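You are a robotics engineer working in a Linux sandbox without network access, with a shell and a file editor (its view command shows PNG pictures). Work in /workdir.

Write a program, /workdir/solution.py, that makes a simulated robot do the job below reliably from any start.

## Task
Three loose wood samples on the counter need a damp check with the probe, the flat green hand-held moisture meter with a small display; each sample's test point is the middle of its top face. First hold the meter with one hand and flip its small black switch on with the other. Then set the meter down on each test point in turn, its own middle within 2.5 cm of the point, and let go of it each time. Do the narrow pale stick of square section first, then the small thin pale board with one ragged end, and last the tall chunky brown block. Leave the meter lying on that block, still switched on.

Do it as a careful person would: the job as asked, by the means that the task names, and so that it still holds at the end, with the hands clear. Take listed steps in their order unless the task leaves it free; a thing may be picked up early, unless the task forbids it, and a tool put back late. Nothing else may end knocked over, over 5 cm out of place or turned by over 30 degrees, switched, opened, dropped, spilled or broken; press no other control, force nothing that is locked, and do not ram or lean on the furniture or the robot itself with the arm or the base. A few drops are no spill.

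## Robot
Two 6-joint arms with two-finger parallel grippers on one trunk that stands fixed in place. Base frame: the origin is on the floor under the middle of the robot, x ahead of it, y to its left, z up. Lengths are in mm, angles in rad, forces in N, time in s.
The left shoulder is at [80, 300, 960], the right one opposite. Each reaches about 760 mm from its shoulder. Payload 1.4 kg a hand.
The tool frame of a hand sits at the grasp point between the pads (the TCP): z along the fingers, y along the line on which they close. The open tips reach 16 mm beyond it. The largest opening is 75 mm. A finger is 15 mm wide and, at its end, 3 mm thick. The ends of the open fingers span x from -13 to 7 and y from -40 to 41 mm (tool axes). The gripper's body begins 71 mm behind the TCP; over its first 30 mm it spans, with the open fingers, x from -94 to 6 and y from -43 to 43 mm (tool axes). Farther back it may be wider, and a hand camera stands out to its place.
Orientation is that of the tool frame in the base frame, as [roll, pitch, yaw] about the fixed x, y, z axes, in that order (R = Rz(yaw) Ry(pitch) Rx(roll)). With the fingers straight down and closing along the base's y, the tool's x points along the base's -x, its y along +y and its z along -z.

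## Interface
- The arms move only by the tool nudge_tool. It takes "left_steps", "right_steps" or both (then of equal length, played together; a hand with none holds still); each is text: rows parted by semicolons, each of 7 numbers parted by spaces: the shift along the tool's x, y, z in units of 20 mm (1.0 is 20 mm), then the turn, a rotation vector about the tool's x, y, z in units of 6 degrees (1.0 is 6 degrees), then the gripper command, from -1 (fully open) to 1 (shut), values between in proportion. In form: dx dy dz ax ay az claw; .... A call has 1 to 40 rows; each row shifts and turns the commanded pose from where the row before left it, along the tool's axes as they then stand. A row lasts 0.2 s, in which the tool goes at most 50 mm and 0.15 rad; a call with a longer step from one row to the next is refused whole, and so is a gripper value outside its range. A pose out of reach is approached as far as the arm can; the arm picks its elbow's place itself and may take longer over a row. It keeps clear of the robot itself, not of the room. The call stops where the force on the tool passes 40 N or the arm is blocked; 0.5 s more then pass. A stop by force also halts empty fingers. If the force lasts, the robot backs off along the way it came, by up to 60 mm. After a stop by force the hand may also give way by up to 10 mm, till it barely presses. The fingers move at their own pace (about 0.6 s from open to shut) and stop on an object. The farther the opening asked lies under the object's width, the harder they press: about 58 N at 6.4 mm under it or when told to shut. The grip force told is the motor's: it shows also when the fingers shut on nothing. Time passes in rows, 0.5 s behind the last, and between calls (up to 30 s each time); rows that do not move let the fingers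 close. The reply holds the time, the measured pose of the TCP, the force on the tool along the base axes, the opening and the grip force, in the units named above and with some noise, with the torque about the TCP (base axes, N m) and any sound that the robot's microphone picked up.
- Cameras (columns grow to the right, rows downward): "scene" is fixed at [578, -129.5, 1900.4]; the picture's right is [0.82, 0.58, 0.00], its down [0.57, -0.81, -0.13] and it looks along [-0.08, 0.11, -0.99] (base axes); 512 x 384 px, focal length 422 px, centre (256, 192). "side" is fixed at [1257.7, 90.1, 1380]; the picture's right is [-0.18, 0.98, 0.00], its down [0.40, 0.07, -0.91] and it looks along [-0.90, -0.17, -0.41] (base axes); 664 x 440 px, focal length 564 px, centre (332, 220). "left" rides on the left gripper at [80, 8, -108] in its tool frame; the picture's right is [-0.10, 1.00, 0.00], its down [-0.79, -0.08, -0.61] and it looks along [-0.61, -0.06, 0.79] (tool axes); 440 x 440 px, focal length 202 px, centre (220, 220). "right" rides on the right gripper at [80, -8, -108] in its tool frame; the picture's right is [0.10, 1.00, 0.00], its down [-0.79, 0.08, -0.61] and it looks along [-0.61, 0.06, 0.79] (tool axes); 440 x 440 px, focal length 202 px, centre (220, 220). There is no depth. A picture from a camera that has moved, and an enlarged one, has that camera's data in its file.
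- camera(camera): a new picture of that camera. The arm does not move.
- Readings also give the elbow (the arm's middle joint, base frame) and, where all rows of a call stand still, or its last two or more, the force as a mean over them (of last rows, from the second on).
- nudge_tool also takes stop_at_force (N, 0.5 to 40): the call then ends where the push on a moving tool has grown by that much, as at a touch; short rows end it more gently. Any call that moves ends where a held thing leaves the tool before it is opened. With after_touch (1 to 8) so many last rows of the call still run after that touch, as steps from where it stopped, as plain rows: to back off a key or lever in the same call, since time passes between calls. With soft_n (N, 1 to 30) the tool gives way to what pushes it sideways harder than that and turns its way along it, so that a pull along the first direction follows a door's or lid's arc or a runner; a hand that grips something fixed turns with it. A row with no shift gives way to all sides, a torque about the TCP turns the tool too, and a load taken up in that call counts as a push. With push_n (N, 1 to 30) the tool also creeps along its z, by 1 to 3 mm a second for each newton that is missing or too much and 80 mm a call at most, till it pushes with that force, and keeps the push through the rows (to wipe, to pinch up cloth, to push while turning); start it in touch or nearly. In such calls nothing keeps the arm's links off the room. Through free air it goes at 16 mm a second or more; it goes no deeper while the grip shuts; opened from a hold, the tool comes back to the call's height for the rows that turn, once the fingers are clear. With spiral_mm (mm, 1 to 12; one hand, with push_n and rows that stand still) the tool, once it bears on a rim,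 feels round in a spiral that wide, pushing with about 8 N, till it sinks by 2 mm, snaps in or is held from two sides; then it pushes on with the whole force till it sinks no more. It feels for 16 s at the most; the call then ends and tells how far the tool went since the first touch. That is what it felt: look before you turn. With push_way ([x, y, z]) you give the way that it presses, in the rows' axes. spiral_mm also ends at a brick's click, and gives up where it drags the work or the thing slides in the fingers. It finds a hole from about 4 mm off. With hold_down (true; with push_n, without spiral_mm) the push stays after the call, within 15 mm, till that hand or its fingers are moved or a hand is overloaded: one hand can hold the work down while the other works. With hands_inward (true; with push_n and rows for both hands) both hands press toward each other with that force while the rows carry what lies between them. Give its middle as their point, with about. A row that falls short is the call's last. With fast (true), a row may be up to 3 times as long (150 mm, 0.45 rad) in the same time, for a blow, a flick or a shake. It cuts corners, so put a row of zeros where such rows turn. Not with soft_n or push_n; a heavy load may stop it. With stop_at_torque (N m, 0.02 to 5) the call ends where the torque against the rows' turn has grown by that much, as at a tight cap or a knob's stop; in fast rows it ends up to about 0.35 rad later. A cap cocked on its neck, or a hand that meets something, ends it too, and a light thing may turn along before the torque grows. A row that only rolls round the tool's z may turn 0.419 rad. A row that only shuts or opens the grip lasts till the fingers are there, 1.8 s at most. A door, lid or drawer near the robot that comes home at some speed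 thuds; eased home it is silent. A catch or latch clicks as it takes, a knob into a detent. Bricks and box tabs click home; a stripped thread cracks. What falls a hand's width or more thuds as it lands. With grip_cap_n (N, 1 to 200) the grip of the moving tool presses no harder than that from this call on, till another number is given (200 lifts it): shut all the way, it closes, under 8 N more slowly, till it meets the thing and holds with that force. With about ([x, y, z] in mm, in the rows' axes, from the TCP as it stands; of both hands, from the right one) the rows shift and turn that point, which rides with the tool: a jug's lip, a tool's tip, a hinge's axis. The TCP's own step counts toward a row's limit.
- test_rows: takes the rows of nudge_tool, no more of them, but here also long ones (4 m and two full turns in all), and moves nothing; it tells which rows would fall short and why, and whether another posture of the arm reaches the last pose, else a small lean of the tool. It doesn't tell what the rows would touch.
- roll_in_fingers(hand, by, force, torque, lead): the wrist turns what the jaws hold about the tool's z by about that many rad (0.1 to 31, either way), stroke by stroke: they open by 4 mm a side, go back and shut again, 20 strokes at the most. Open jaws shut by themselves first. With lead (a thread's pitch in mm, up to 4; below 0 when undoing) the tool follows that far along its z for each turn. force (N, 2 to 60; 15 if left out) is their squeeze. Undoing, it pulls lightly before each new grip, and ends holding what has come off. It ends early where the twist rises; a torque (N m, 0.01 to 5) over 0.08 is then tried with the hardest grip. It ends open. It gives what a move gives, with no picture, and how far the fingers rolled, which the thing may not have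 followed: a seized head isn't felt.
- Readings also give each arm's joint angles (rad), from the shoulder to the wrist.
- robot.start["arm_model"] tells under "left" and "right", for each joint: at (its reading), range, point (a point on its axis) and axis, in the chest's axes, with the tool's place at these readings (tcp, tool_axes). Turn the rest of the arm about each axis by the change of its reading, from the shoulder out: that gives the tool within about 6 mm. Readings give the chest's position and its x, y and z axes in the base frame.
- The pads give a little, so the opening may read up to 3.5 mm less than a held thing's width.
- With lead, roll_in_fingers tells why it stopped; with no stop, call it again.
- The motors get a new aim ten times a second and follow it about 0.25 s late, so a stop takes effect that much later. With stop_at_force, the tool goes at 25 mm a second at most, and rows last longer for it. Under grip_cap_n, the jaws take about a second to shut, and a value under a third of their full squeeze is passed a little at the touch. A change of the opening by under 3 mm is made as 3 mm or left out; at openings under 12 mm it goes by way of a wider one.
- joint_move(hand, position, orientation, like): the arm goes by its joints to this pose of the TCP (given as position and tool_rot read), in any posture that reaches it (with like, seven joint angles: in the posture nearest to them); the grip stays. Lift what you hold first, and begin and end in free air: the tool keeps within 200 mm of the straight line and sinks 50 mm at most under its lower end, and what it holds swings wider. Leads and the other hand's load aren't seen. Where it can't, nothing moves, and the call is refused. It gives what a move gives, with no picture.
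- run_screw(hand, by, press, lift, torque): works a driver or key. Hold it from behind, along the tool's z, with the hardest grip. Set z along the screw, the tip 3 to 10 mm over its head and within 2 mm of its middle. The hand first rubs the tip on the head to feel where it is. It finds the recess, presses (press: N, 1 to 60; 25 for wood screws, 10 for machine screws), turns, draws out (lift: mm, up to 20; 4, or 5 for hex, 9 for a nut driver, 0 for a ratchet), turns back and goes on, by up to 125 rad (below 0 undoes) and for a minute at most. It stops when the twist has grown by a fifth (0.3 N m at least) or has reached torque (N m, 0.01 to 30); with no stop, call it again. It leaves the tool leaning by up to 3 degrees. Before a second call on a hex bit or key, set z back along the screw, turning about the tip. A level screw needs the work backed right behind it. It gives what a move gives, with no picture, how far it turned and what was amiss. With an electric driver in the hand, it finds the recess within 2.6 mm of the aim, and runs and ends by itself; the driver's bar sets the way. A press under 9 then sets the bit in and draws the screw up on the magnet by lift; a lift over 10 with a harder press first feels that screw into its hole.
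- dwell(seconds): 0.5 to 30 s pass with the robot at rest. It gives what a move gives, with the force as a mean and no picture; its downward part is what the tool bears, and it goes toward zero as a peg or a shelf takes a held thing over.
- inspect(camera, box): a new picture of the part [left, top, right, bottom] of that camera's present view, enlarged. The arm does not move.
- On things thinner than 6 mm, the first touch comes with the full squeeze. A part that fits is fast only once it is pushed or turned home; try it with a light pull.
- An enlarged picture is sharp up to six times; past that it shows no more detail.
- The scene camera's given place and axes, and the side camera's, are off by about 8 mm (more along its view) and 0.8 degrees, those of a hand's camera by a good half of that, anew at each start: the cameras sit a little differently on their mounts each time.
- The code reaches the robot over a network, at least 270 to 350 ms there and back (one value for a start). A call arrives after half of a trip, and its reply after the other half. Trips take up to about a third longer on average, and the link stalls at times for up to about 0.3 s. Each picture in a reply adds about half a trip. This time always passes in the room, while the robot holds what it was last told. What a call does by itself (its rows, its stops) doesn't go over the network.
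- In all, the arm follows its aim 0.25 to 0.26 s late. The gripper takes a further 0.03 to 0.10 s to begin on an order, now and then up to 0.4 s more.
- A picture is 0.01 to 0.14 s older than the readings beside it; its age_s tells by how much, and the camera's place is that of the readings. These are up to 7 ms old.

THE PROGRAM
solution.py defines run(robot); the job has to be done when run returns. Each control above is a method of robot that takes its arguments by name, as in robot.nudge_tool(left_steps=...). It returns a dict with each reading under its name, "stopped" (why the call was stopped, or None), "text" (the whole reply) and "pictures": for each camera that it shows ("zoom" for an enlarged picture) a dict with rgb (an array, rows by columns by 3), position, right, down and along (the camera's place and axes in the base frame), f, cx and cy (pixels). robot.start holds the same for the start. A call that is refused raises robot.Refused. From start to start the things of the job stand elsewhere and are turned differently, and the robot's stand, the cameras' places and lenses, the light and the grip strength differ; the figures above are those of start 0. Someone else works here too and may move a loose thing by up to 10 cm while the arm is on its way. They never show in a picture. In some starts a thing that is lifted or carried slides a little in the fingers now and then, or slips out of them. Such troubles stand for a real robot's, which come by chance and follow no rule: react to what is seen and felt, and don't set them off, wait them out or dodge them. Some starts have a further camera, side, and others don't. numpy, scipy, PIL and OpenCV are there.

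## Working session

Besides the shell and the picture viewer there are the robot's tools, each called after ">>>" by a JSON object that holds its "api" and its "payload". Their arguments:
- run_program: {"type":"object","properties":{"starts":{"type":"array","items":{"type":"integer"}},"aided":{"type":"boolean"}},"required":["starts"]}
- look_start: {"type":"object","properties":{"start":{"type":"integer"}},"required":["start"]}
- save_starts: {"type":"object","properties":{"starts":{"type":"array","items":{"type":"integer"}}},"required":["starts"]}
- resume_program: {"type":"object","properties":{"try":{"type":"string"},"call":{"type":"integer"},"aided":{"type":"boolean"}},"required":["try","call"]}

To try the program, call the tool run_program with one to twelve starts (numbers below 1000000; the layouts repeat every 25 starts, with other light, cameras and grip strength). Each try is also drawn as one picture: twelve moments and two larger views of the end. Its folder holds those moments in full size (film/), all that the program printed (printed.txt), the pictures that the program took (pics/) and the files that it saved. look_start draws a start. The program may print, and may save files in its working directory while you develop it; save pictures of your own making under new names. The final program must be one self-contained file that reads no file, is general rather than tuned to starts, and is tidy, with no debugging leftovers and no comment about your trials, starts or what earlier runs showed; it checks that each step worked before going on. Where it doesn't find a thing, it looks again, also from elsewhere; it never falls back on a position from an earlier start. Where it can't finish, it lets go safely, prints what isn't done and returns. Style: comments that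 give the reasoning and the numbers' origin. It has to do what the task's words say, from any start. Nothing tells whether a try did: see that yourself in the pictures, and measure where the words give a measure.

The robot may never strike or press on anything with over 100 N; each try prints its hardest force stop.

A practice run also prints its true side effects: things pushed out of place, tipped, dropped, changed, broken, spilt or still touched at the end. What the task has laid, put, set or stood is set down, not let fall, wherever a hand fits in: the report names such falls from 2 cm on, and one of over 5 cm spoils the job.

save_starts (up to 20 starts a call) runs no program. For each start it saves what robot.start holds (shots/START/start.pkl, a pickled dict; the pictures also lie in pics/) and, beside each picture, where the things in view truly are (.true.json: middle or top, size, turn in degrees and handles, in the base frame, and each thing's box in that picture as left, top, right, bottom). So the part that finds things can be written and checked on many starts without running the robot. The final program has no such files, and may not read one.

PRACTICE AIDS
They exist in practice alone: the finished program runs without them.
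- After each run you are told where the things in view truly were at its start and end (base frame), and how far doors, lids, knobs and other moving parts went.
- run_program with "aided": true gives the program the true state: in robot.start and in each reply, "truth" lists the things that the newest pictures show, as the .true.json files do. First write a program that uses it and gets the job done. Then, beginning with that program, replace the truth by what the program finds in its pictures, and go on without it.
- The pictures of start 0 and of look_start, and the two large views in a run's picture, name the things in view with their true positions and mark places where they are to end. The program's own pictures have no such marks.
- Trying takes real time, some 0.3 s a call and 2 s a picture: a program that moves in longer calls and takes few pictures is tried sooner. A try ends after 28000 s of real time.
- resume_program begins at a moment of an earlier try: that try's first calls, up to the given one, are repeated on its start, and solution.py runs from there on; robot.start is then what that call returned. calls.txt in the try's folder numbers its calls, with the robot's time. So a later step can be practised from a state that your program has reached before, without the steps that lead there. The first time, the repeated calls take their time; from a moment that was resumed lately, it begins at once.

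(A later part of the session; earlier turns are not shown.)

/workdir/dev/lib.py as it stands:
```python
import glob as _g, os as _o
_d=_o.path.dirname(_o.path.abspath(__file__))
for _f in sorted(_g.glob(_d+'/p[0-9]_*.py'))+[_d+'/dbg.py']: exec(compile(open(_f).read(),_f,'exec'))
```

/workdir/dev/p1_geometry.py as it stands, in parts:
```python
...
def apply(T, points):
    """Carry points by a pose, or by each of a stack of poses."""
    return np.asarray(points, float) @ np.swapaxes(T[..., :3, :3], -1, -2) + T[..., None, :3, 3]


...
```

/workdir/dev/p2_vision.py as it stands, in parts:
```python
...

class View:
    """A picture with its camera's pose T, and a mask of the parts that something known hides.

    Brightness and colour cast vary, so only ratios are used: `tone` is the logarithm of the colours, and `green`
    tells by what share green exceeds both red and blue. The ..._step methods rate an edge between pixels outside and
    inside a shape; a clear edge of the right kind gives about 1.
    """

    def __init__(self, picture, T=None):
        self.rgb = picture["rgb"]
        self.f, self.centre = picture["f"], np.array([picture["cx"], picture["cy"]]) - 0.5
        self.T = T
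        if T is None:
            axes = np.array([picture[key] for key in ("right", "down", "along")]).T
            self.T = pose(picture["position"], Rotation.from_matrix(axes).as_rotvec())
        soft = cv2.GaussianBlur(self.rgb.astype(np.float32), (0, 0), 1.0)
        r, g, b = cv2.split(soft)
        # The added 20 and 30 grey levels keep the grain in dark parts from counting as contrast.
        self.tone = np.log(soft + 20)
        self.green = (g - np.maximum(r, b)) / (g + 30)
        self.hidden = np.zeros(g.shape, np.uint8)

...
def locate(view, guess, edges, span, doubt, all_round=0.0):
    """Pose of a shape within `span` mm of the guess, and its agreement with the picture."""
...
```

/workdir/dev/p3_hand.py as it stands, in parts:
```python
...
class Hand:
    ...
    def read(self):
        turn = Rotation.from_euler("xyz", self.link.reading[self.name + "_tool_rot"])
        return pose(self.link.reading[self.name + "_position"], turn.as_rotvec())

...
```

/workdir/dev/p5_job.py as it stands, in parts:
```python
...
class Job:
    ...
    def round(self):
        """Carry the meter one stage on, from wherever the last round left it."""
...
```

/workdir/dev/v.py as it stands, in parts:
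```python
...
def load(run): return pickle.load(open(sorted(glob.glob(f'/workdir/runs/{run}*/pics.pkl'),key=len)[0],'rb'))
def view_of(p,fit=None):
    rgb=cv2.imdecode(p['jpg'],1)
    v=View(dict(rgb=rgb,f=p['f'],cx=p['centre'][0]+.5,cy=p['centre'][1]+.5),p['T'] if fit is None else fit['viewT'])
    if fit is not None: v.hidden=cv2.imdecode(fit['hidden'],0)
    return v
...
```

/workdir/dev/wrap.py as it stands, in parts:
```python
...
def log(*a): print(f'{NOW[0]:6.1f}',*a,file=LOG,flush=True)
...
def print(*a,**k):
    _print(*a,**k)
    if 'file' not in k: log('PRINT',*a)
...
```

View /workdir/dev/t.png

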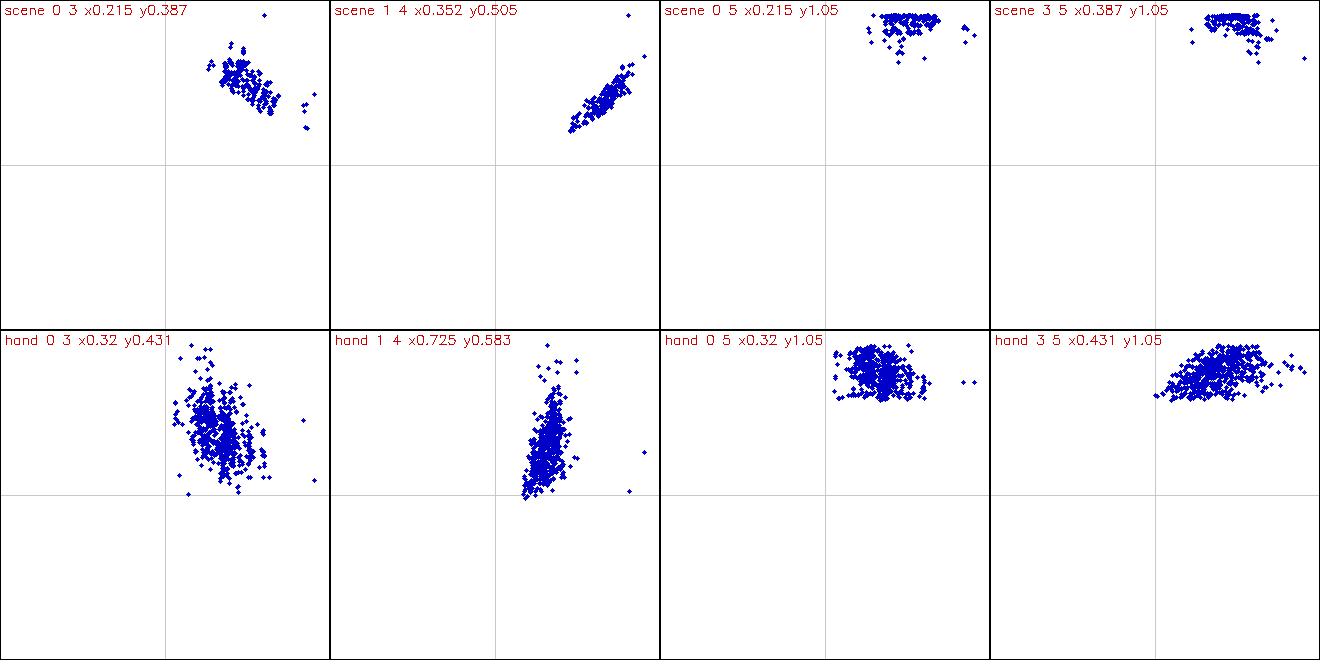

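```bash
cd /workdir/dev; python3 - <<'EOF'
s=open('p2_vision.py').read()
s=s.replace('''class View:
    """A picture with its camera's pose T''','''WOOD = np.array([0.10, 0.0, -0.24])  # the counter's red, green and blue in neutral light, as logarithms against green


def colour_cast(tone):
    """By how much a picture's well-lit wood, which is mostly the counter, is off its colour; a tenth at the most."""
    tone = tone[::4, ::4].reshape(-1, 3)
    wood = tone[(tone[:, 0] - tone[:, 2] > 0.1) & (tone[:, 0] > tone[:, 1]) & (tone[:, 1] > np.log(90))]
    return np.clip(np.median(wood - wood[:, 1:2], 0) - WOOD, -0.1, 0.1) if len(wood) > 200 else np.zeros(3)


class View:
    """A picture with its camera's pose T''')
s=s.replace('''        r, g, b = cv2.split(soft)
        # The added 20 and 30 grey levels keep the grain in dark parts from counting as contrast.
        self.tone = np.log(soft + 20)
''','''        # The added 20 and 30 grey levels keep the grain in dark parts from counting as contrast.
        self.tone = np.log(soft + 20)
        r, g, b = cv2.split(soft / np.exp(colour_cast(self.tone), dtype=np.float32))
''')
s=s.replace('''    Brightness and colour cast vary, so only ratios are used: `tone` is the logarithm of the colours, and `green`
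    tells by what share green exceeds both red and blue. The ..._step methods rate an edge between pixels outside and
    inside a shape; a clear edge of the right kind gives about 1.''','''    Brightness and colour cast vary, so only ratios are used: `tone` is the logarithm of the colours, and `green`
    tells by what share green exceeds both red and blue once the cast is taken out. The ..._step methods rate an edge
    between pixels outside and inside a shape; a clear edge of the right kind gives about 1.''')
open('p2_vision.py','w').write(s)
EOF
cat > t_wb4.py <<'EOF'
from v import *
import lib
D=[]
for d in sorted(glob.glob('/workdir/runs/01[89]_start*')+glob.glob('/workdir/runs/021_start*')):
    P=pickle.load(open(d+'/pics.pkl','rb'))
    m=[(p,max(p['fits'],key=lambda f:f['agree'])) for p in P if p['fits'] and p['fits'][0]['kind']=='meter']
    m=[(p,f) for p,f in m if f['agree']>.4 and (p['cam']=='scene' or abs(apply(inv(f['T']),[f['viewT'][:3,3]])[0,1])<70)]
    D+=m[::4]
cc=lib.colour_cast; R={}
for name,W in (('none',None),('.10 .24',(.10,0,-.24)),('.07 .27',(.07,0,-.27)),('.05 .29',(.05,0,-.29))):
    lib.colour_cast=(lambda t:np.zeros(3)) if W is None else cc
    if W: lib.WOOD=np.array(W)
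    out=[]
    for p,f in D:
        v=view_of(p,f); T,a=locate(v,f['T'],meter_edges,0,f['doubt']); out.append((a,p['cam']=='scene',np.linalg.norm((T-f['T'])[:3,3])))
    o=np.array(out)
    for s in (0,1): print(name,'scene' if s else 'hand',(o[:,1]==s).sum(),np.percentile(o[o[:,1]==s,0],[1,5,10,25,50,75]).round(3),'moved',np.percentile(o[o[:,1]==s,2],[50,95]).round(1))
EOF
python3 t_wb4.py
```

```text
none hand 266 [0.51 0.63 0.67 0.73 0.79 0.85] moved [0.  0.7]
none scene 78 [0.57 0.65 0.69 0.79 0.89 0.94] moved [1.4 4.6]
.10 .24 hand 266 [0.51 0.65 0.7  0.76 0.8  0.85] moved [0.3 1.7]
.10 .24 scene 78 [0.57 0.66 0.72 0.81 0.88 0.94] moved [1.6 5.3]
.07 .27 hand 266 [0.45 0.63 0.69 0.77 0.81 0.86] moved [0.5 2.2]
.07 .27 scene 78 [0.58 0.66 0.74 0.81 0.89 0.94] moved [2.6 7.3]
.05 .29 hand 266 [0.41 0.62 0.69 0.76 0.81 0.86] moved [0.7 2.4]
.05 .29 scene 78 [0.57 0.66 0.74 0.8  0.89 0.94] moved [4.1 9.3]
```

```bash
cd /workdir/dev; ls; wc -l p*.py; cat build.sh
```

```text
base.py
build.sh
col.py
core.py
cs.py
dbg.py
e1.py
e2.py
e3.py
e_flip.py
e_k.py
err.pkl
firsts.pkl
fr.py
holds.pkl
holds2.pkl
kin.py
lib.py
m0.png
m0.txt
m1.txt
m18.png
m9.png
mk_probe.py
mock.py
mont.py
motion.py
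mv.py
o_g.txt
o_gl.txt
o_glr.txt
o_glrp.txt
o_gr.txt
o_grp.txt
old
p1_geometry.py
p2_vision.py
p3_hand.py
p4_plan.py
p5_job.py
pm.py
reach.py
rect.py
rep.sh
sides.pkl
summ.py
t.png
t1.py
t2.png
t_blk.py
t_blk2.py
t_blk3.py
t_box.py
t_dim.py
t_err.py
t_faint.py
t_find.py
t_first.py
t_first2.py
t_first3.py
t_flipgeo.py
t_flipgeo2.py
t_flipgeo3.py
t_fr.py
t_green.py
t_hand.py
t_hold.py
t_hold2.py
t_hold3.py
t_hover.py
t_hover2.py
t_k.py
t_lever.py
t_loc.py
t_m.py
t_place.py
t_plan.py
t_reg.py
t_scene.py
t_scene2.py
t_side.py
t_side2.py
t_side3.py
t_slip.py
t_tips.py
t_tips2.py
t_wb.py
t_wb2.py
t_wb3.py
t_wb4.py
tile.py
tips.py
v.py
v2.py
wrap.py
  121 p1_geometry.py
  401 p2_vision.py
  234 p3_hand.py
  342 p4_plan.py
  516 p5_job.py
   11 pm.py
 1625 total
#!/bin/bash
cd /workdir/dev
if [ "$1" = final ]; then cat p[1-5]_*.py > ../solution.py; else (cat p[1-5]_*.py dbg.py; echo "VERBOSE=${1:-0}"; cat wrap.py) > ../solution.py; fi
python3 -m py_compile ../solution.py
```

```bash
cd /workdir/dev; cat p1_geometry.py p2_vision.py
```

```text
"""Switch the moisture meter on with two hands, then lay it on the stick, the board and the block in turn.

The job runs in rounds: look at the counter with the hands out of the way, pick the meter up, flip the switch if it
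is still off, set the meter down and let go. A sample counts as tested only once the next look shows the meter lying
on its middle, so a meter that slips or a thing that is moved merely costs another round. Where the present grip or
hand cannot serve the next step, the round ends on the bare counter instead, and the next one takes a new grip.

Things are found by fitting the edges of their shapes to the pictures. The scene camera sets the common frame. The
hands truly lie millimetres and degrees from where they are read, so each hand corrects its own pose whenever its
camera sees a thing that the scene camera has placed.

Lengths are in mm, angles in rad and forces in N. A pose is a 4 x 4 matrix, in the base frame unless said otherwise.
"""
import cv2
import numpy as np
from numpy.linalg import inv, norm
from scipy.linalg import eigvalsh
from scipy.ndimage import maximum_filter, uniform_filter1d
from scipy.optimize import linprog
from scipy.spatial.transform import Rotation

DEG = np.pi / 180
HANDS = ("left", "right")
COUNTER_Z = 900.0  # height of the counter's top


# ---------------------------------------------------------------- poses
def pose(place=(0, 0, 0), turn=(0, 0, 0)):
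    """Pose from a place and a rotation vector."""
    T = np.eye(4)
    T[:3, :3] = Rotation.from_rotvec(np.array(turn, float)).as_matrix()
    T[:3, 3] = place
    return T


def flat(x, y, z, yaw):
    """Pose of a thing that lies level."""
    return pose((x, y, z), (0, 0, yaw))


def tilted(tilt):
    """Orientation of a tool whose fingers point down and, by `tilt`, ahead."""
    return pose(turn=(0, np.pi - tilt, 0))


def shifted(T, by):
    return pose(by) @ T


def apply(T, points):
    """Carry points by a pose, or by each of a stack of poses."""
    return np.asarray(points, float) @ np.swapaxes(T[..., :3, :3], -1, -2) + T[..., None, :3, 3]


def rotvec(T):
    return Rotation.from_matrix(T[:3, :3]).as_rotvec()


def angle(T):
    return norm(rotvec(T))


def yaw_of(T):
    return np.arctan2(T[1, 0], T[0, 0])


def block_points(xs, ys, zs):
    return np.array([(x, y, z) for x in xs for y in ys for z in zs], float)


# ---------------------------------------------------------------- kinematics
# The arm as robot.start["arm_model"] gives it: a swing about the upright, three pitch joints in one plane (shoulder,
# elbow, wrist), a sideways joint and a roll. That solves in closed form, so thousands of poses can be tested at once.
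BASE = {"left": np.array([60.0, 300.0, 960.0]), "right": np.array([60.0, -300.0, 960.0])}
SHOULDER, UPPER, FORE, WRIST = 20.0, 264.0, 252.2, 74.1  # from each joint's axis to the next
FORE_BEND = 0.2404  # the forearm is cranked by this much
WRIST_IN_TOOL = np.array([-44.0, 0.0, -166.2])
JOINT_MIN = np.array([-2.5, -1.536, 0.035, -1.536, -1.536, -2.06])
JOINT_MAX = np.array([2.5, 2.059, 3.054, 1.536, 1.536, 2.06])


def joints_for(hand, T):
    """Joint angles for a tool pose (or a stack of them), and the span that upper arm and forearm must bridge."""
    R = T[..., :3, :3]
    w = T[..., :3, 3] + R @ WRIST_IN_TOOL - BASE[hand]
    swing = np.arctan2(w[..., 1], w[..., 0])
    out = np.stack([np.cos(swing), np.sin(swing), 0 * swing], -1)
    side = np.stack([-np.sin(swing), np.cos(swing), 0 * swing], -1)
    z = R[..., 2]
    pitch = np.arctan2((z * out).sum(-1), z[..., 2]) % (2 * np.pi)
    pitch = np.where(pitch > 1.6 * np.pi, pitch - 2 * np.pi, pitch)
    wave = np.arcsin(np.clip((z * side).sum(-1), -1, 1))
    under = np.cos(pitch)[..., None] * out - np.sin(pitch)[..., None] * np.array([0, 0, 1.0])
    roll = np.arctan2(-(R[..., 1] * under).sum(-1), (R[..., 0] * under).sum(-1))
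    r = np.hypot(w[..., 0], w[..., 1]) - SHOULDER - WRIST * np.sin(pitch)
    h = w[..., 2] - WRIST * np.cos(pitch)
    span = np.hypot(r, h)
    bend = np.arccos(np.clip((span ** 2 - UPPER ** 2 - FORE ** 2) / (2 * UPPER * FORE), -1, 1))
    lean = np.arctan2(r, h) - np.arctan2(FORE * np.sin(bend), UPPER + FORE * np.cos(bend))
    elbow = bend + FORE_BEND
    return np.stack([swing, lean, elbow, pitch - lean - elbow, wave, roll], -1), span


def tool_at(hand, q):
    """Tool pose for these joint angles."""
    swing, lean, elbow, nod, wave, roll = q
    T = (pose(BASE[hand], (0, 0, swing)) @ pose((SHOULDER, 0, 0), (0, lean, 0))
         @ pose((0, 0, UPPER), (0, elbow, 0))
         @ pose((-FORE * np.sin(FORE_BEND), 0, FORE * np.cos(FORE_BEND)), (0, nod, 0))
         @ pose((0, 0, WRIST), (-wave, 0, 0)) @ pose(turn=(0, 0, roll)))
    return T @ pose(-WRIST_IN_TOOL)


def slack(hand, T):
    """Reach to spare at a tool pose, in mm; 0.01 rad to a joint's stop counts as 1 mm.

    With less than about 7 mm the elbow is all but straight, and small errors in the joints throw the hand far off.
    """
    q, span = joints_for(hand, T)
    room = np.minimum(q - JOINT_MIN, JOINT_MAX - q).min(-1)
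    return np.minimum(UPPER + FORE - span, 100 * room)


# ---------------------------------------------------------------- shapes
# The meter's frame sits on its underside, x toward the pins and z up. Its measures are taken from close pictures:
# a green case 130 long and 24 high, 52 wide in front and tapering to the rear, with a black seam round its waist.
def meter_ring(inset, z):
    """The case's rounded outline at height z, drawn in by `inset`."""
    rear = [(-61 + (11 - inset) * np.cos(a), 10.3 + (11 - inset) * np.sin(a), z) for a in np.linspace(np.pi, 1.65, 6)]
    front = [(49 + (9 - inset) * np.cos(a), 17 + (9 - inset) * np.sin(a), z) for a in np.linspace(np.pi / 2, 0, 6)]
    half = np.array(rear + [(-6, 26 - inset, z)] + front)
    return np.vstack([half, half[::-1] * (1, -1, 1)])


SHELL = np.vstack([meter_ring(*ring) for ring in ((0, 13.5), (0, 19), (0.7, 21.5), (2.5, 23.3), (5, 24))])
LOWER_SHELL = meter_ring(0, 4.5)  # where the green below the seam ends, seen from the side
DISPLAY = np.array([(5.5, -19, 24.5), (31.7, -19, 24.5), (31.7, 19, 24.5), (5.5, 19, 24.5)])
# The switch is a lever that leans 25 degrees to the rear when off and as far toward the display when on.
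LEVER_PIVOT, LEVER_SHAPE, LEVER_LEAN = (-42, 0, 23), block_points((-3, 3), (-4, 4), (1, 14)), 25 * DEG
# The tip of an open finger as the hand's own camera sees it, in the tool's frame.
FINGER_OUTLINE = np.array([(-32.3, 38, -20), (-19.3, 38, 1), (-10.2, 38, 11.3), (-6, 38, 16), (5.7, 38, 16),
                           (4.7, 41.5, 15.5), (5.5, 43.5, 0), (6, 46.2, -20)])
# Length, width and height of the samples. A sample's frame is the middle of its top face: its test point.
SIZE = {"stick": (140.0, 38.0, 38.0), "board": (120.0, 60.0, 19.0), "block": (100.0, 51.0, 80.0)}


def box_corners(size, grow=0.0):
    """A sample's four top corners, then its four bottom ones."""
    x, y = size[0] / 2 + grow, size[1] / 2 + grow
    return np.array([(a * x, b * y, z) for z in (0, -size[2]) for a, b in ((1, 1), (-1, 1), (-1, -1), (1, -1))])


# ---------------------------------------------------------------- pictures
def values_at(image, pixels, outside=None):
    uv = np.asarray(pixels, np.float32)
    border = dict(borderMode=cv2.BORDER_REPLICATE) if outside is None else dict(borderValue=(outside,) * 4)
    values = cv2.remap(image, uv.reshape(-1, uv.shape[-2], 2), None, cv2.INTER_LINEAR, **border)
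    return values.reshape(uv.shape[:-1] + image.shape[2:])


WOOD = np.array([0.10, 0.0, -0.24])  # the counter's red, green and blue in neutral light, as logarithms against green


def colour_cast(tone):
    """By how much a picture's well-lit wood, which is mostly the counter, is off its colour; a tenth at the most."""
    tone = tone[::4, ::4].reshape(-1, 3)
    wood = tone[(tone[:, 0] - tone[:, 2] > 0.1) & (tone[:, 0] > tone[:, 1]) & (tone[:, 1] > np.log(90))]
    return np.clip(np.median(wood - wood[:, 1:2], 0) - WOOD, -0.1, 0.1) if len(wood) > 200 else np.zeros(3)


class View:
    """A picture with its camera's pose T, and a mask of the parts that something known hides.

    Brightness and colour cast vary, so only ratios are used: `tone` is the logarithm of the colours, and `green`
    tells by what share green exceeds both red and blue once the cast is taken out. The ..._step methods rate an edge
    between pixels outside and inside a shape; a clear edge of the right kind gives about 1.
    """

    def __init__(self, picture, T=None):
        self.rgb = picture["rgb"]
        self.f, self.centre = picture["f"], np.array([picture["cx"], picture["cy"]]) - 0.5
        self.T = T
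        if T is None:
            axes = np.array([picture[key] for key in ("right", "down", "along")]).T
            self.T = pose(picture["position"], Rotation.from_matrix(axes).as_rotvec())
        soft = cv2.GaussianBlur(self.rgb.astype(np.float32), (0, 0), 1.0)
        # The added 20 and 30 grey levels keep the grain in dark parts from counting as contrast.
        self.tone = np.log(soft + 20)
        r, g, b = cv2.split(soft / np.exp(colour_cast(self.tone), dtype=np.float32))
        self.green = (g - np.maximum(r, b)) / (g + 30)
        self.hidden = np.zeros(g.shape, np.uint8)

    def local(self, points):
        return (np.asarray(points, float) - self.T[:3, 3]) @ self.T[:3, :3]

    def project(self, points):
        c = self.local(points)
        return self.centre + self.f * c[..., :2] / np.maximum(c[..., 2:], 5.0)

    def on_plane(self, pixels, z):
        """Where the lines of sight through these pixels meet the level plane at height z."""
        d = (np.asarray(pixels, float) - self.centre) / self.f
        rays = np.concatenate([d, np.ones_like(d[..., :1])], -1) @ self.T[:3, :3].T
        return self.T[:3, 3] + rays * (z - self.T[2, 3]) / rays[..., 2:]

    def per_mm(self, T):
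        """Pixels to the millimetre at a pose's distance."""
        return self.f / max(self.local(T[:3, 3])[2], 50)

    def hide(self, points, margin=0):
        """Mask what lies behind the hull of these points, and `margin` mm around it."""
        ring = cv2.convexHull(np.round(self.project(points)).astype(np.int32))
        cv2.fillConvexPoly(self.hidden, ring, 255)
        cv2.polylines(self.hidden, [ring], True, 255, 1 + int(2 * margin * self.per_mm(pose(np.mean(points, 0)))))

    def free(self, pixels):
        return values_at(self.hidden, pixels, 255) == 0

    def green_step(self, outer, inner):
        # The case is at least a tenth greener than grey. Wood is less green than grey, so the outer side is held to
        # a third of the inner one, or the edge between wood and a black finger would pass for the case's.
        low, high = (np.clip(values_at(self.green, px), -0.03, 0.10) for px in (outer, inner))
        return (high - np.maximum(low, -high / 3)) / 0.10

    def bright_step(self, outer, inner):
        # 0.7 in tone is a factor of two in brightness.
        return (values_at(self.tone, inner) - values_at(self.tone, outer)).mean(-1) / 0.7

    def dark_step(self, outer, inner):
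        # In the red channel the fingers are dark against both wood and floor.
        return (values_at(self.tone, outer) - values_at(self.tone, inner))[..., 0] / 0.7

    def faint_step(self, outer, inner):
        # Pale wood on a pale counter may differ either way and by little: a step of 14 % counts half. Averaging
        # along the edge quiets the grain.
        step = uniform_filter1d(values_at(self.tone, outer) - values_at(self.tone, inner), 3, axis=0)
        size = norm(step, axis=-1)
        return size / (size + 0.14)


# ---------------------------------------------------------------- edges of the shapes
# An `edges(view, T)` function yields, for each edge that shows when the shape stands at T: points on it (in the
# shape's frame), their outward normals in the picture, and the kind of step that is to be seen there.
def along(view, T, line, closed=False):
    """Points every 5 px along a line of a shape, with their normals in the picture."""
    line = np.vstack([line, line[:1]]) if closed else line
    steps = np.diff(view.project(apply(T, line)), axis=0)
    length = norm(steps, axis=1) + 1e-6
    marks = np.r_[0, np.cumsum(np.minimum(length, 2000))]
    s = np.arange(2.5, marks[-1], 5)
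    k = np.searchsorted(marks, s, "right") - 1
    share = (s - marks[k]) / np.diff(marks)[k]
    return line[k] + share[:, None] * np.diff(line, axis=0)[k], steps[k, ::-1] * (1, -1) / length[k, None]


def outline(view, T, vertices):
    order = cv2.convexHull(view.project(apply(T, vertices)).astype(np.float32), returnPoints=False)[:, 0]
    return along(view, T, vertices[order], closed=True)


def meter_edges(view, T):
    """The green case and the pale display, which tells front from rear."""
    yield (*outline(view, T, SHELL), view.green_step)
    # From less than 15 degrees above its plane (7 from the side) the display is a sliver behind its own frame.
    eye = apply(inv(T), [view.T[:3, 3]])[0] - DISPLAY.mean(0)
    if eye[2] > np.hypot(0.27 * eye[0], 0.12 * eye[1]):
        yield (*outline(view, T, DISPLAY), view.bright_step)


def side_edges(finger):
    """The meter seen from the side, behind a finger of the hand that holds it (its points in the meter's frame).

    That finger's place in the picture is as unsure as the meter's, so its mask moves with the shape.
    """
    def edges(view, T):
        hull = cv2.convexHull(view.project(apply(T, finger)).astype(np.float32))
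        whole, outward = outline(view, T, np.vstack([SHELL, LOWER_SHELL]))
        low = whole[:, 2] < 7
        for points, normals, contrast in (*meter_edges(view, T), (whole[low], outward[low], view.green_step)):
            pixels = view.project(apply(T, points))
            free = np.array([cv2.pointPolygonTest(hull, tuple(px), True) < -3 for px in pixels], bool)
            yield points[free], normals[free], contrast
    return edges


def finger_edges(view, T):
    yield (*along(view, T, FINGER_OUTLINE), view.dark_step)
    yield (*along(view, T, FINGER_OUTLINE[::-1] * (1, -1, 1)), view.dark_step)


def box_edges(size):
    """A sample's top edges, and the feet and uprights of the faces that are turned to the camera."""
    size = np.array(size) - 1  # the edges are slightly rounded
    corners = box_corners(size)

    def edges(view, T):
        eye = apply(inv(T), [view.T[:3, 3]])[0]
        faces = [eye[1] > size[1] / 2, eye[0] < -size[0] / 2, eye[1] < -size[1] / 2, eye[0] > size[0] / 2]
        for i in range(4):
            j = (i + 1) % 4
            for a, b, seen in ((i, j, True), (i + 4, j + 4, faces[i]), (i, i + 4, faces[i] or faces[i - 1])):
                if seen:
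                    yield (*along(view, T, corners[[a, b]]), view.faint_step)
    return edges


# ---------------------------------------------------------------- fitting shapes to pictures
def search(view, T, edges, span, count):
    """The `count` best poses that shifting the shape across the picture by up to `span` mm gives."""
    per_mm = view.per_mm(T)
    stride = max(1.5 * per_mm, 1.5)
    n = int(span * per_mm / stride)
    shifts = stride * np.mgrid[-n:n + 1, -n:n + 1].reshape(2, -1).T
    score = np.zeros(len(shifts))
    for points, normals, contrast in edges(view, T):
        if len(points):
            px, off = view.project(apply(T, points))[:, None] + shifts, stride * normals[:, None]
            # A hidden point scores as chance would, so that the mask neither draws nor repels the shape.
            score += np.where(view.free(px), np.clip(contrast(px + off, px - off), 0, 1), 0.25).sum(0)
    peaks = np.flatnonzero(score == maximum_filter(score.reshape(2 * n + 1, -1), 5).ravel())
    return [shifted(T, view.T[:3, :2] @ shifts[k] / per_mm) for k in peaks[np.argsort(-score[peaks])[:count]]]


def find_steps(view, T, edges, reach):
    """For each visible edge point, the best step within `reach` px across the edge, and how strong it is."""
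    found = []
    offsets = np.arange(-np.ceil(reach) - 2, np.ceil(reach) + 2.5)
    for points, normals, contrast in edges(view, T):
        px = view.project(apply(T, points))
        keep = view.free(px + 2 * normals) & view.free(px - 2 * normals) if len(px) else []
        if not np.any(keep):
            continue
        points, normals, px = points[keep], normals[keep], px[keep]
        across = px[:, None] + offsets[:, None] * normals[:, None]
        step = contrast(across + 1.25 * normals[:, None], across - 1.25 * normals[:, None])
        k = 2 + (step * np.exp(-0.5 * (offsets / reach) ** 2))[:, 2:-2].argmax(1)
        # The centroid of the five values round the peak places the step to a fraction of a pixel.
        near = np.maximum(np.take_along_axis(step, k[:, None] + np.arange(-2, 3), 1), 1e-3)
        offset = offsets[k] + near ** 4 @ np.arange(-2, 3) / (near ** 4).sum(1)
        found.append((points, normals, px + offset[:, None] * normals, np.clip(near[:, 2] / 0.5, 0, 1)))
    return [np.concatenate(part) for part in zip(*found)]


def fit(view, T, edges, guess, doubt):
    """Pull the shape's edges onto the picture's by least squares, with a reach that narrows from 6 mm to 1 mm.

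    `doubt` tells how far the pose may lie from `guess` along and about its own axes; it holds the ways that the
    picture leaves open.
    """
    per_mm = view.per_mm(T)
    prior = 1 / np.square(doubt)
    for reach in (6, 4, 3, 2, 1.5, 1):
        reach = max(reach * per_mm, 2.5)
        steps = find_steps(view, T, edges, reach)
        if not steps:
            return T
        points, normals, seen, strength = steps
        scale = max(reach / 3, 1.0)
        for _ in range(3):
            c = view.local(apply(T, points))
            miss = ((seen - view.project(apply(T, points))) * normals).sum(1)
            pull = view.f / c[:, 2:] * np.c_[normals, -(normals * c[:, :2]).sum(1) / c[:, 2]]
            pull = pull @ view.T[:3, :3].T @ T[:3, :3]
            J = np.c_[pull, np.cross(points, pull)]
            # Stray steps fade out; neighbours err alike, so eight points count as one measurement.
            weight = strength / (1 + (miss / scale) ** 2) ** 2 / (8 * scale ** 2)
            off = inv(guess) @ T
            d = np.linalg.solve(J.T @ (J * weight[:, None]) + np.diag(prior),
                                J.T @ (weight * miss) - prior * np.r_[off[:3, 3], rotvec(off)])
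            T = T @ pose(d[:3], d[3:])
    return T


def agreement(view, T, edges, all_round):
    """Share of the visible edge points whose strongest step nearby is the shape's own.

    Chance gives about 0.2 and a clear view of the right thing 0.7 to 0.9. With `all_round`, that part of the result
    is the share in the worst direction: a box that has slid along its long edges then fails for lack of its ends.
    """
    within = max(1.5, 0.7 * view.per_mm(T))
    steps = find_steps(view, T, edges, 5 * within)
    if not steps:
        return 0.0
    points, normals, seen, strength = steps
    miss = ((seen - view.project(apply(T, points))) * normals).sum(1)
    hits = strength * (np.abs(miss) < within)
    worst_way = eigvalsh(normals.T @ (normals * hits[:, None]), normals.T @ normals + 3 * np.eye(2))[0]
    return (1 - all_round) * hits.sum() / (len(hits) + 10) + all_round * worst_way


def best_of(fits):
    """Of several (pose, agreement) pairs, the one that agrees best."""
    return max(fits, key=lambda found: found[1])


def locate(view, guess, edges, span, doubt, all_round=0.0):
    """Pose of a shape within `span` mm of the guess, and its agreement with the picture."""
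    def fitted(start):
        T = fit(view, start, edges, guess, doubt)
        return T, agreement(view, T, edges, all_round)

    if not span:
        return fitted(guess)
    # The distance is unsure too, so the search also starts some percent nearer and farther, then again from its best.
    ray, best = guess[:3, 3] - view.T[:3, 3], (guess, 0.0)
    for scales, span, count in (((-0.06, 0, 0.06), span, 2), ((-0.07, -0.03, 0.03, 0.07), min(span, 12), 1)):
        starts = [T for k in scales for T in search(view, shifted(best[0], k * ray), edges, span, count)]
        best = best_of([best] + [fitted(T) for T in starts])
    return best


def locate_sample(view, guess, name, span, doubt):
    return locate(view, guess, box_edges(SIZE[name]), span, doubt, all_round=0.6)


def shown(view, T, edges):
    """For each edge of a shape, the share that is neither hidden nor outside the picture."""
    shares = [view.free(view.project(apply(T, points))).mean() for points, _, _ in edges(view, T) if len(points)]
    return np.array(shares or [0])


def shows_digits(view, T):
    """Whether the display is lit: it is blank when off, and thin dark strokes cover two fifths of it when on."""
    x, y = np.mgrid[7.5:30:0.5, -17:17.1:0.5]
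    px = view.project(apply(T, np.dstack([x, y, 0 * x + DISPLAY[0, 2]])))
    strokes = cv2.morphologyEx(values_at(view.tone, px).mean(-1), cv2.MORPH_BLACKHAT, np.ones((13, 13)))
    return view.free(px).mean() > 0.9 and (strokes[6:-6, 6:-6] > 0.2).mean() > 0.2


def lever_lean(view, T):
    """How much darker it is where only a lever at "on" would stand than where only one at "off" would."""
    masks = []
    for lean in (-LEVER_LEAN, LEVER_LEAN):
        corners = view.project(apply(T @ pose(LEVER_PIVOT, (0, lean, 0)), LEVER_SHAPE))
        if not view.free(corners).all():
            return 0.0
        hull = cv2.convexHull(np.round(corners).astype(np.int32))
        masks.append(cv2.fillConvexPoly(np.zeros_like(view.hidden), hull, 1) > 0)
    off, on = masks
    places = off & ~on, on & ~off
    return view.tone[places[0]].mean() - view.tone[places[1]].mean() if all(p.any() for p in places) else 0.0


# ---------------------------------------------------------------- the counter from above
# The stretch of the counter that the arms can reach, with a margin; maps of it have cells of 2 mm.
AREA_MIDDLE, AREA_HALF, CELL = np.array([560.0, 30.0]), np.array([280.0, 520.0]), 2.0
MAP_SHAPE = (300, 560)


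def map_frame(z, yaw, shape):
    """Pose of the first cell of a map that is centred on that stretch."""
    return flat(*AREA_MIDDLE, z, yaw) @ pose((-CELL * (shape[0] - 1) / 2, -CELL * (shape[1] - 1) / 2, 0))


def from_above(view, image, z, yaw, shape):
    """The picture as a map of the plane at height z, turned by yaw; also the map's frame."""
    frame = map_frame(z, yaw, shape)
    lens = np.array([[view.f, 0, view.centre[0]], [0, view.f, view.centre[1]], [0, 0, 1]])
    warp = lens @ (inv(view.T) @ frame)[:3, [0, 1, 3]] @ np.diag([CELL, CELL, 1])
    return cv2.warpPerspective(image, warp, shape, flags=cv2.INTER_LINEAR | cv2.WARP_INVERSE_MAP), frame


def largest_patch(mask):
    """Pixels of the largest connected patch, or None."""
    mask = cv2.morphologyEx(mask.astype(np.uint8), cv2.MORPH_OPEN, np.ones((3, 3)))
    count, labels, stats, _ = cv2.connectedComponentsWithStats(mask)
    return cv2.findNonZero((labels == 1 + stats[1:, 4].argmax()).astype(np.uint8)) if count > 1 else None


def against_counter(view):
    """How much lighter, redder and yellower than the bare counter nearby each pixel is."""
    tone = from_above(view, view.tone, COUNTER_Z, 0, (140, 400))[0].reshape(-1, 3)
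    counter = np.median(tone[tone[:, 0] - tone[:, 2] > 0.15], 0)  # wood is warm; the floor and the robot are not
    mix = np.float32([(1 / 3, 1, 0), (1 / 3, -1, 1), (1 / 3, 0, -1)])
    off = (view.tone - counter) @ mix
    # The light falls unevenly, so the counter's own colour is taken anew over some 70 mm round each pixel.
    for limit in (0.25, 0.1):
        bare = np.all(np.abs(off) < (limit, 0.035, 0.08), -1).astype(np.float32)[..., None]
        spread = 70 * view.per_mm(pose((*AREA_MIDDLE, COUNTER_Z)))
        mean = cv2.GaussianBlur(np.dstack([off * bare, bare]), (0, 0), spread)
        off = off - mean[..., :3] / (mean[..., 3:] + 0.02)
    return off


def box_candidates(view, name, count=3):
    """Likely poses of a sample: rectangles of its size and colour, at its top's height, with a step on each side."""
    light, red, yellow = cv2.split(against_counter(view))
    if name == "block":  # brown: some percent redder than the counter, but neither orange nor dark like the tools
        like = np.clip((red - 0.015) / 0.04, 0, 1) * (red < 0.22) * np.clip((light + 0.4) / 0.2, 0, 1)
    else:  # pale: some percent lighter than the counter, and of its hue
        like = np.clip((light - 0.01) / 0.06, 0, 1) * (np.abs(red) < 0.07) * (np.abs(yellow) < 0.11)
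    layers = np.dstack([light, 3 * red, yellow, like]).astype(np.float32)
    long, wide = (int(round(s / CELL)) for s in SIZE[name][:2])
    found = []
    for yaw in np.arange(0, np.pi, 5 * DEG):
        image, frame = from_above(view, layers, COUNTER_Z + SIZE[name][2], yaw, (560, 560))
        score = cv2.blur(image[..., 3], (long - 2, wide - 2)) ** 3
        for axis, window, half in ((0, (long * 4 // 5, 1), wide // 2), (1, (1, wide * 4 // 5), long // 2)):
            line = cv2.blur(image[..., :3], window)
            step = cv2.transform((np.roll(line, 1, axis) - np.roll(line, -1, axis)) ** 2, np.ones((1, 3))) ** 0.5
            step = cv2.dilate(step / (step + 0.04), np.ones((3, 3)))
            score *= np.roll(step, half, axis) * np.roll(step, -half, axis)
        rows, columns = np.nonzero((score == cv2.dilate(score, np.ones((15, 15)))) & (score > 0.005))
        found += [(score[r, c], frame @ pose((CELL * c, CELL * r, 0))) for r, c in zip(rows, columns)]
    best = []
    for _, T in sorted(found, key=lambda f: -f[0]):
        if np.all(np.abs(T[:2, 3] - AREA_MIDDLE) < AREA_HALF) and all(norm((T - B)[:2, 3]) > 25 for B in best):
            best.append(T)
    return best[:count]


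def greenest(view):
    """Middle and long axis of the greenest patch within reach, or None; nothing but the meter is green there."""
    # Its top lies 24 to 104 mm over the counter; any height between is near enough for a first guess.
    green, frame = from_above(view, np.maximum(view.green, 0), COUNTER_Z + 45, 0, MAP_SHAPE)
    _, peak, _, (column, row) = cv2.minMaxLoc(cv2.GaussianBlur(green, (0, 0), 20 / CELL))
    near = cv2.circle(np.zeros(green.shape, np.uint8), (column, row), int(110 / CELL), 1, -1)
    patch = largest_patch(near & (green > 0.6 * peak))
    if peak < 0.04 or patch is None:
        return None
    (column, row), sides, degrees = cv2.minAreaRect(patch)
    return frame @ flat(CELL * column, CELL * row, -22, (degrees + 90 * (sides[0] < sides[1])) * DEG)
```

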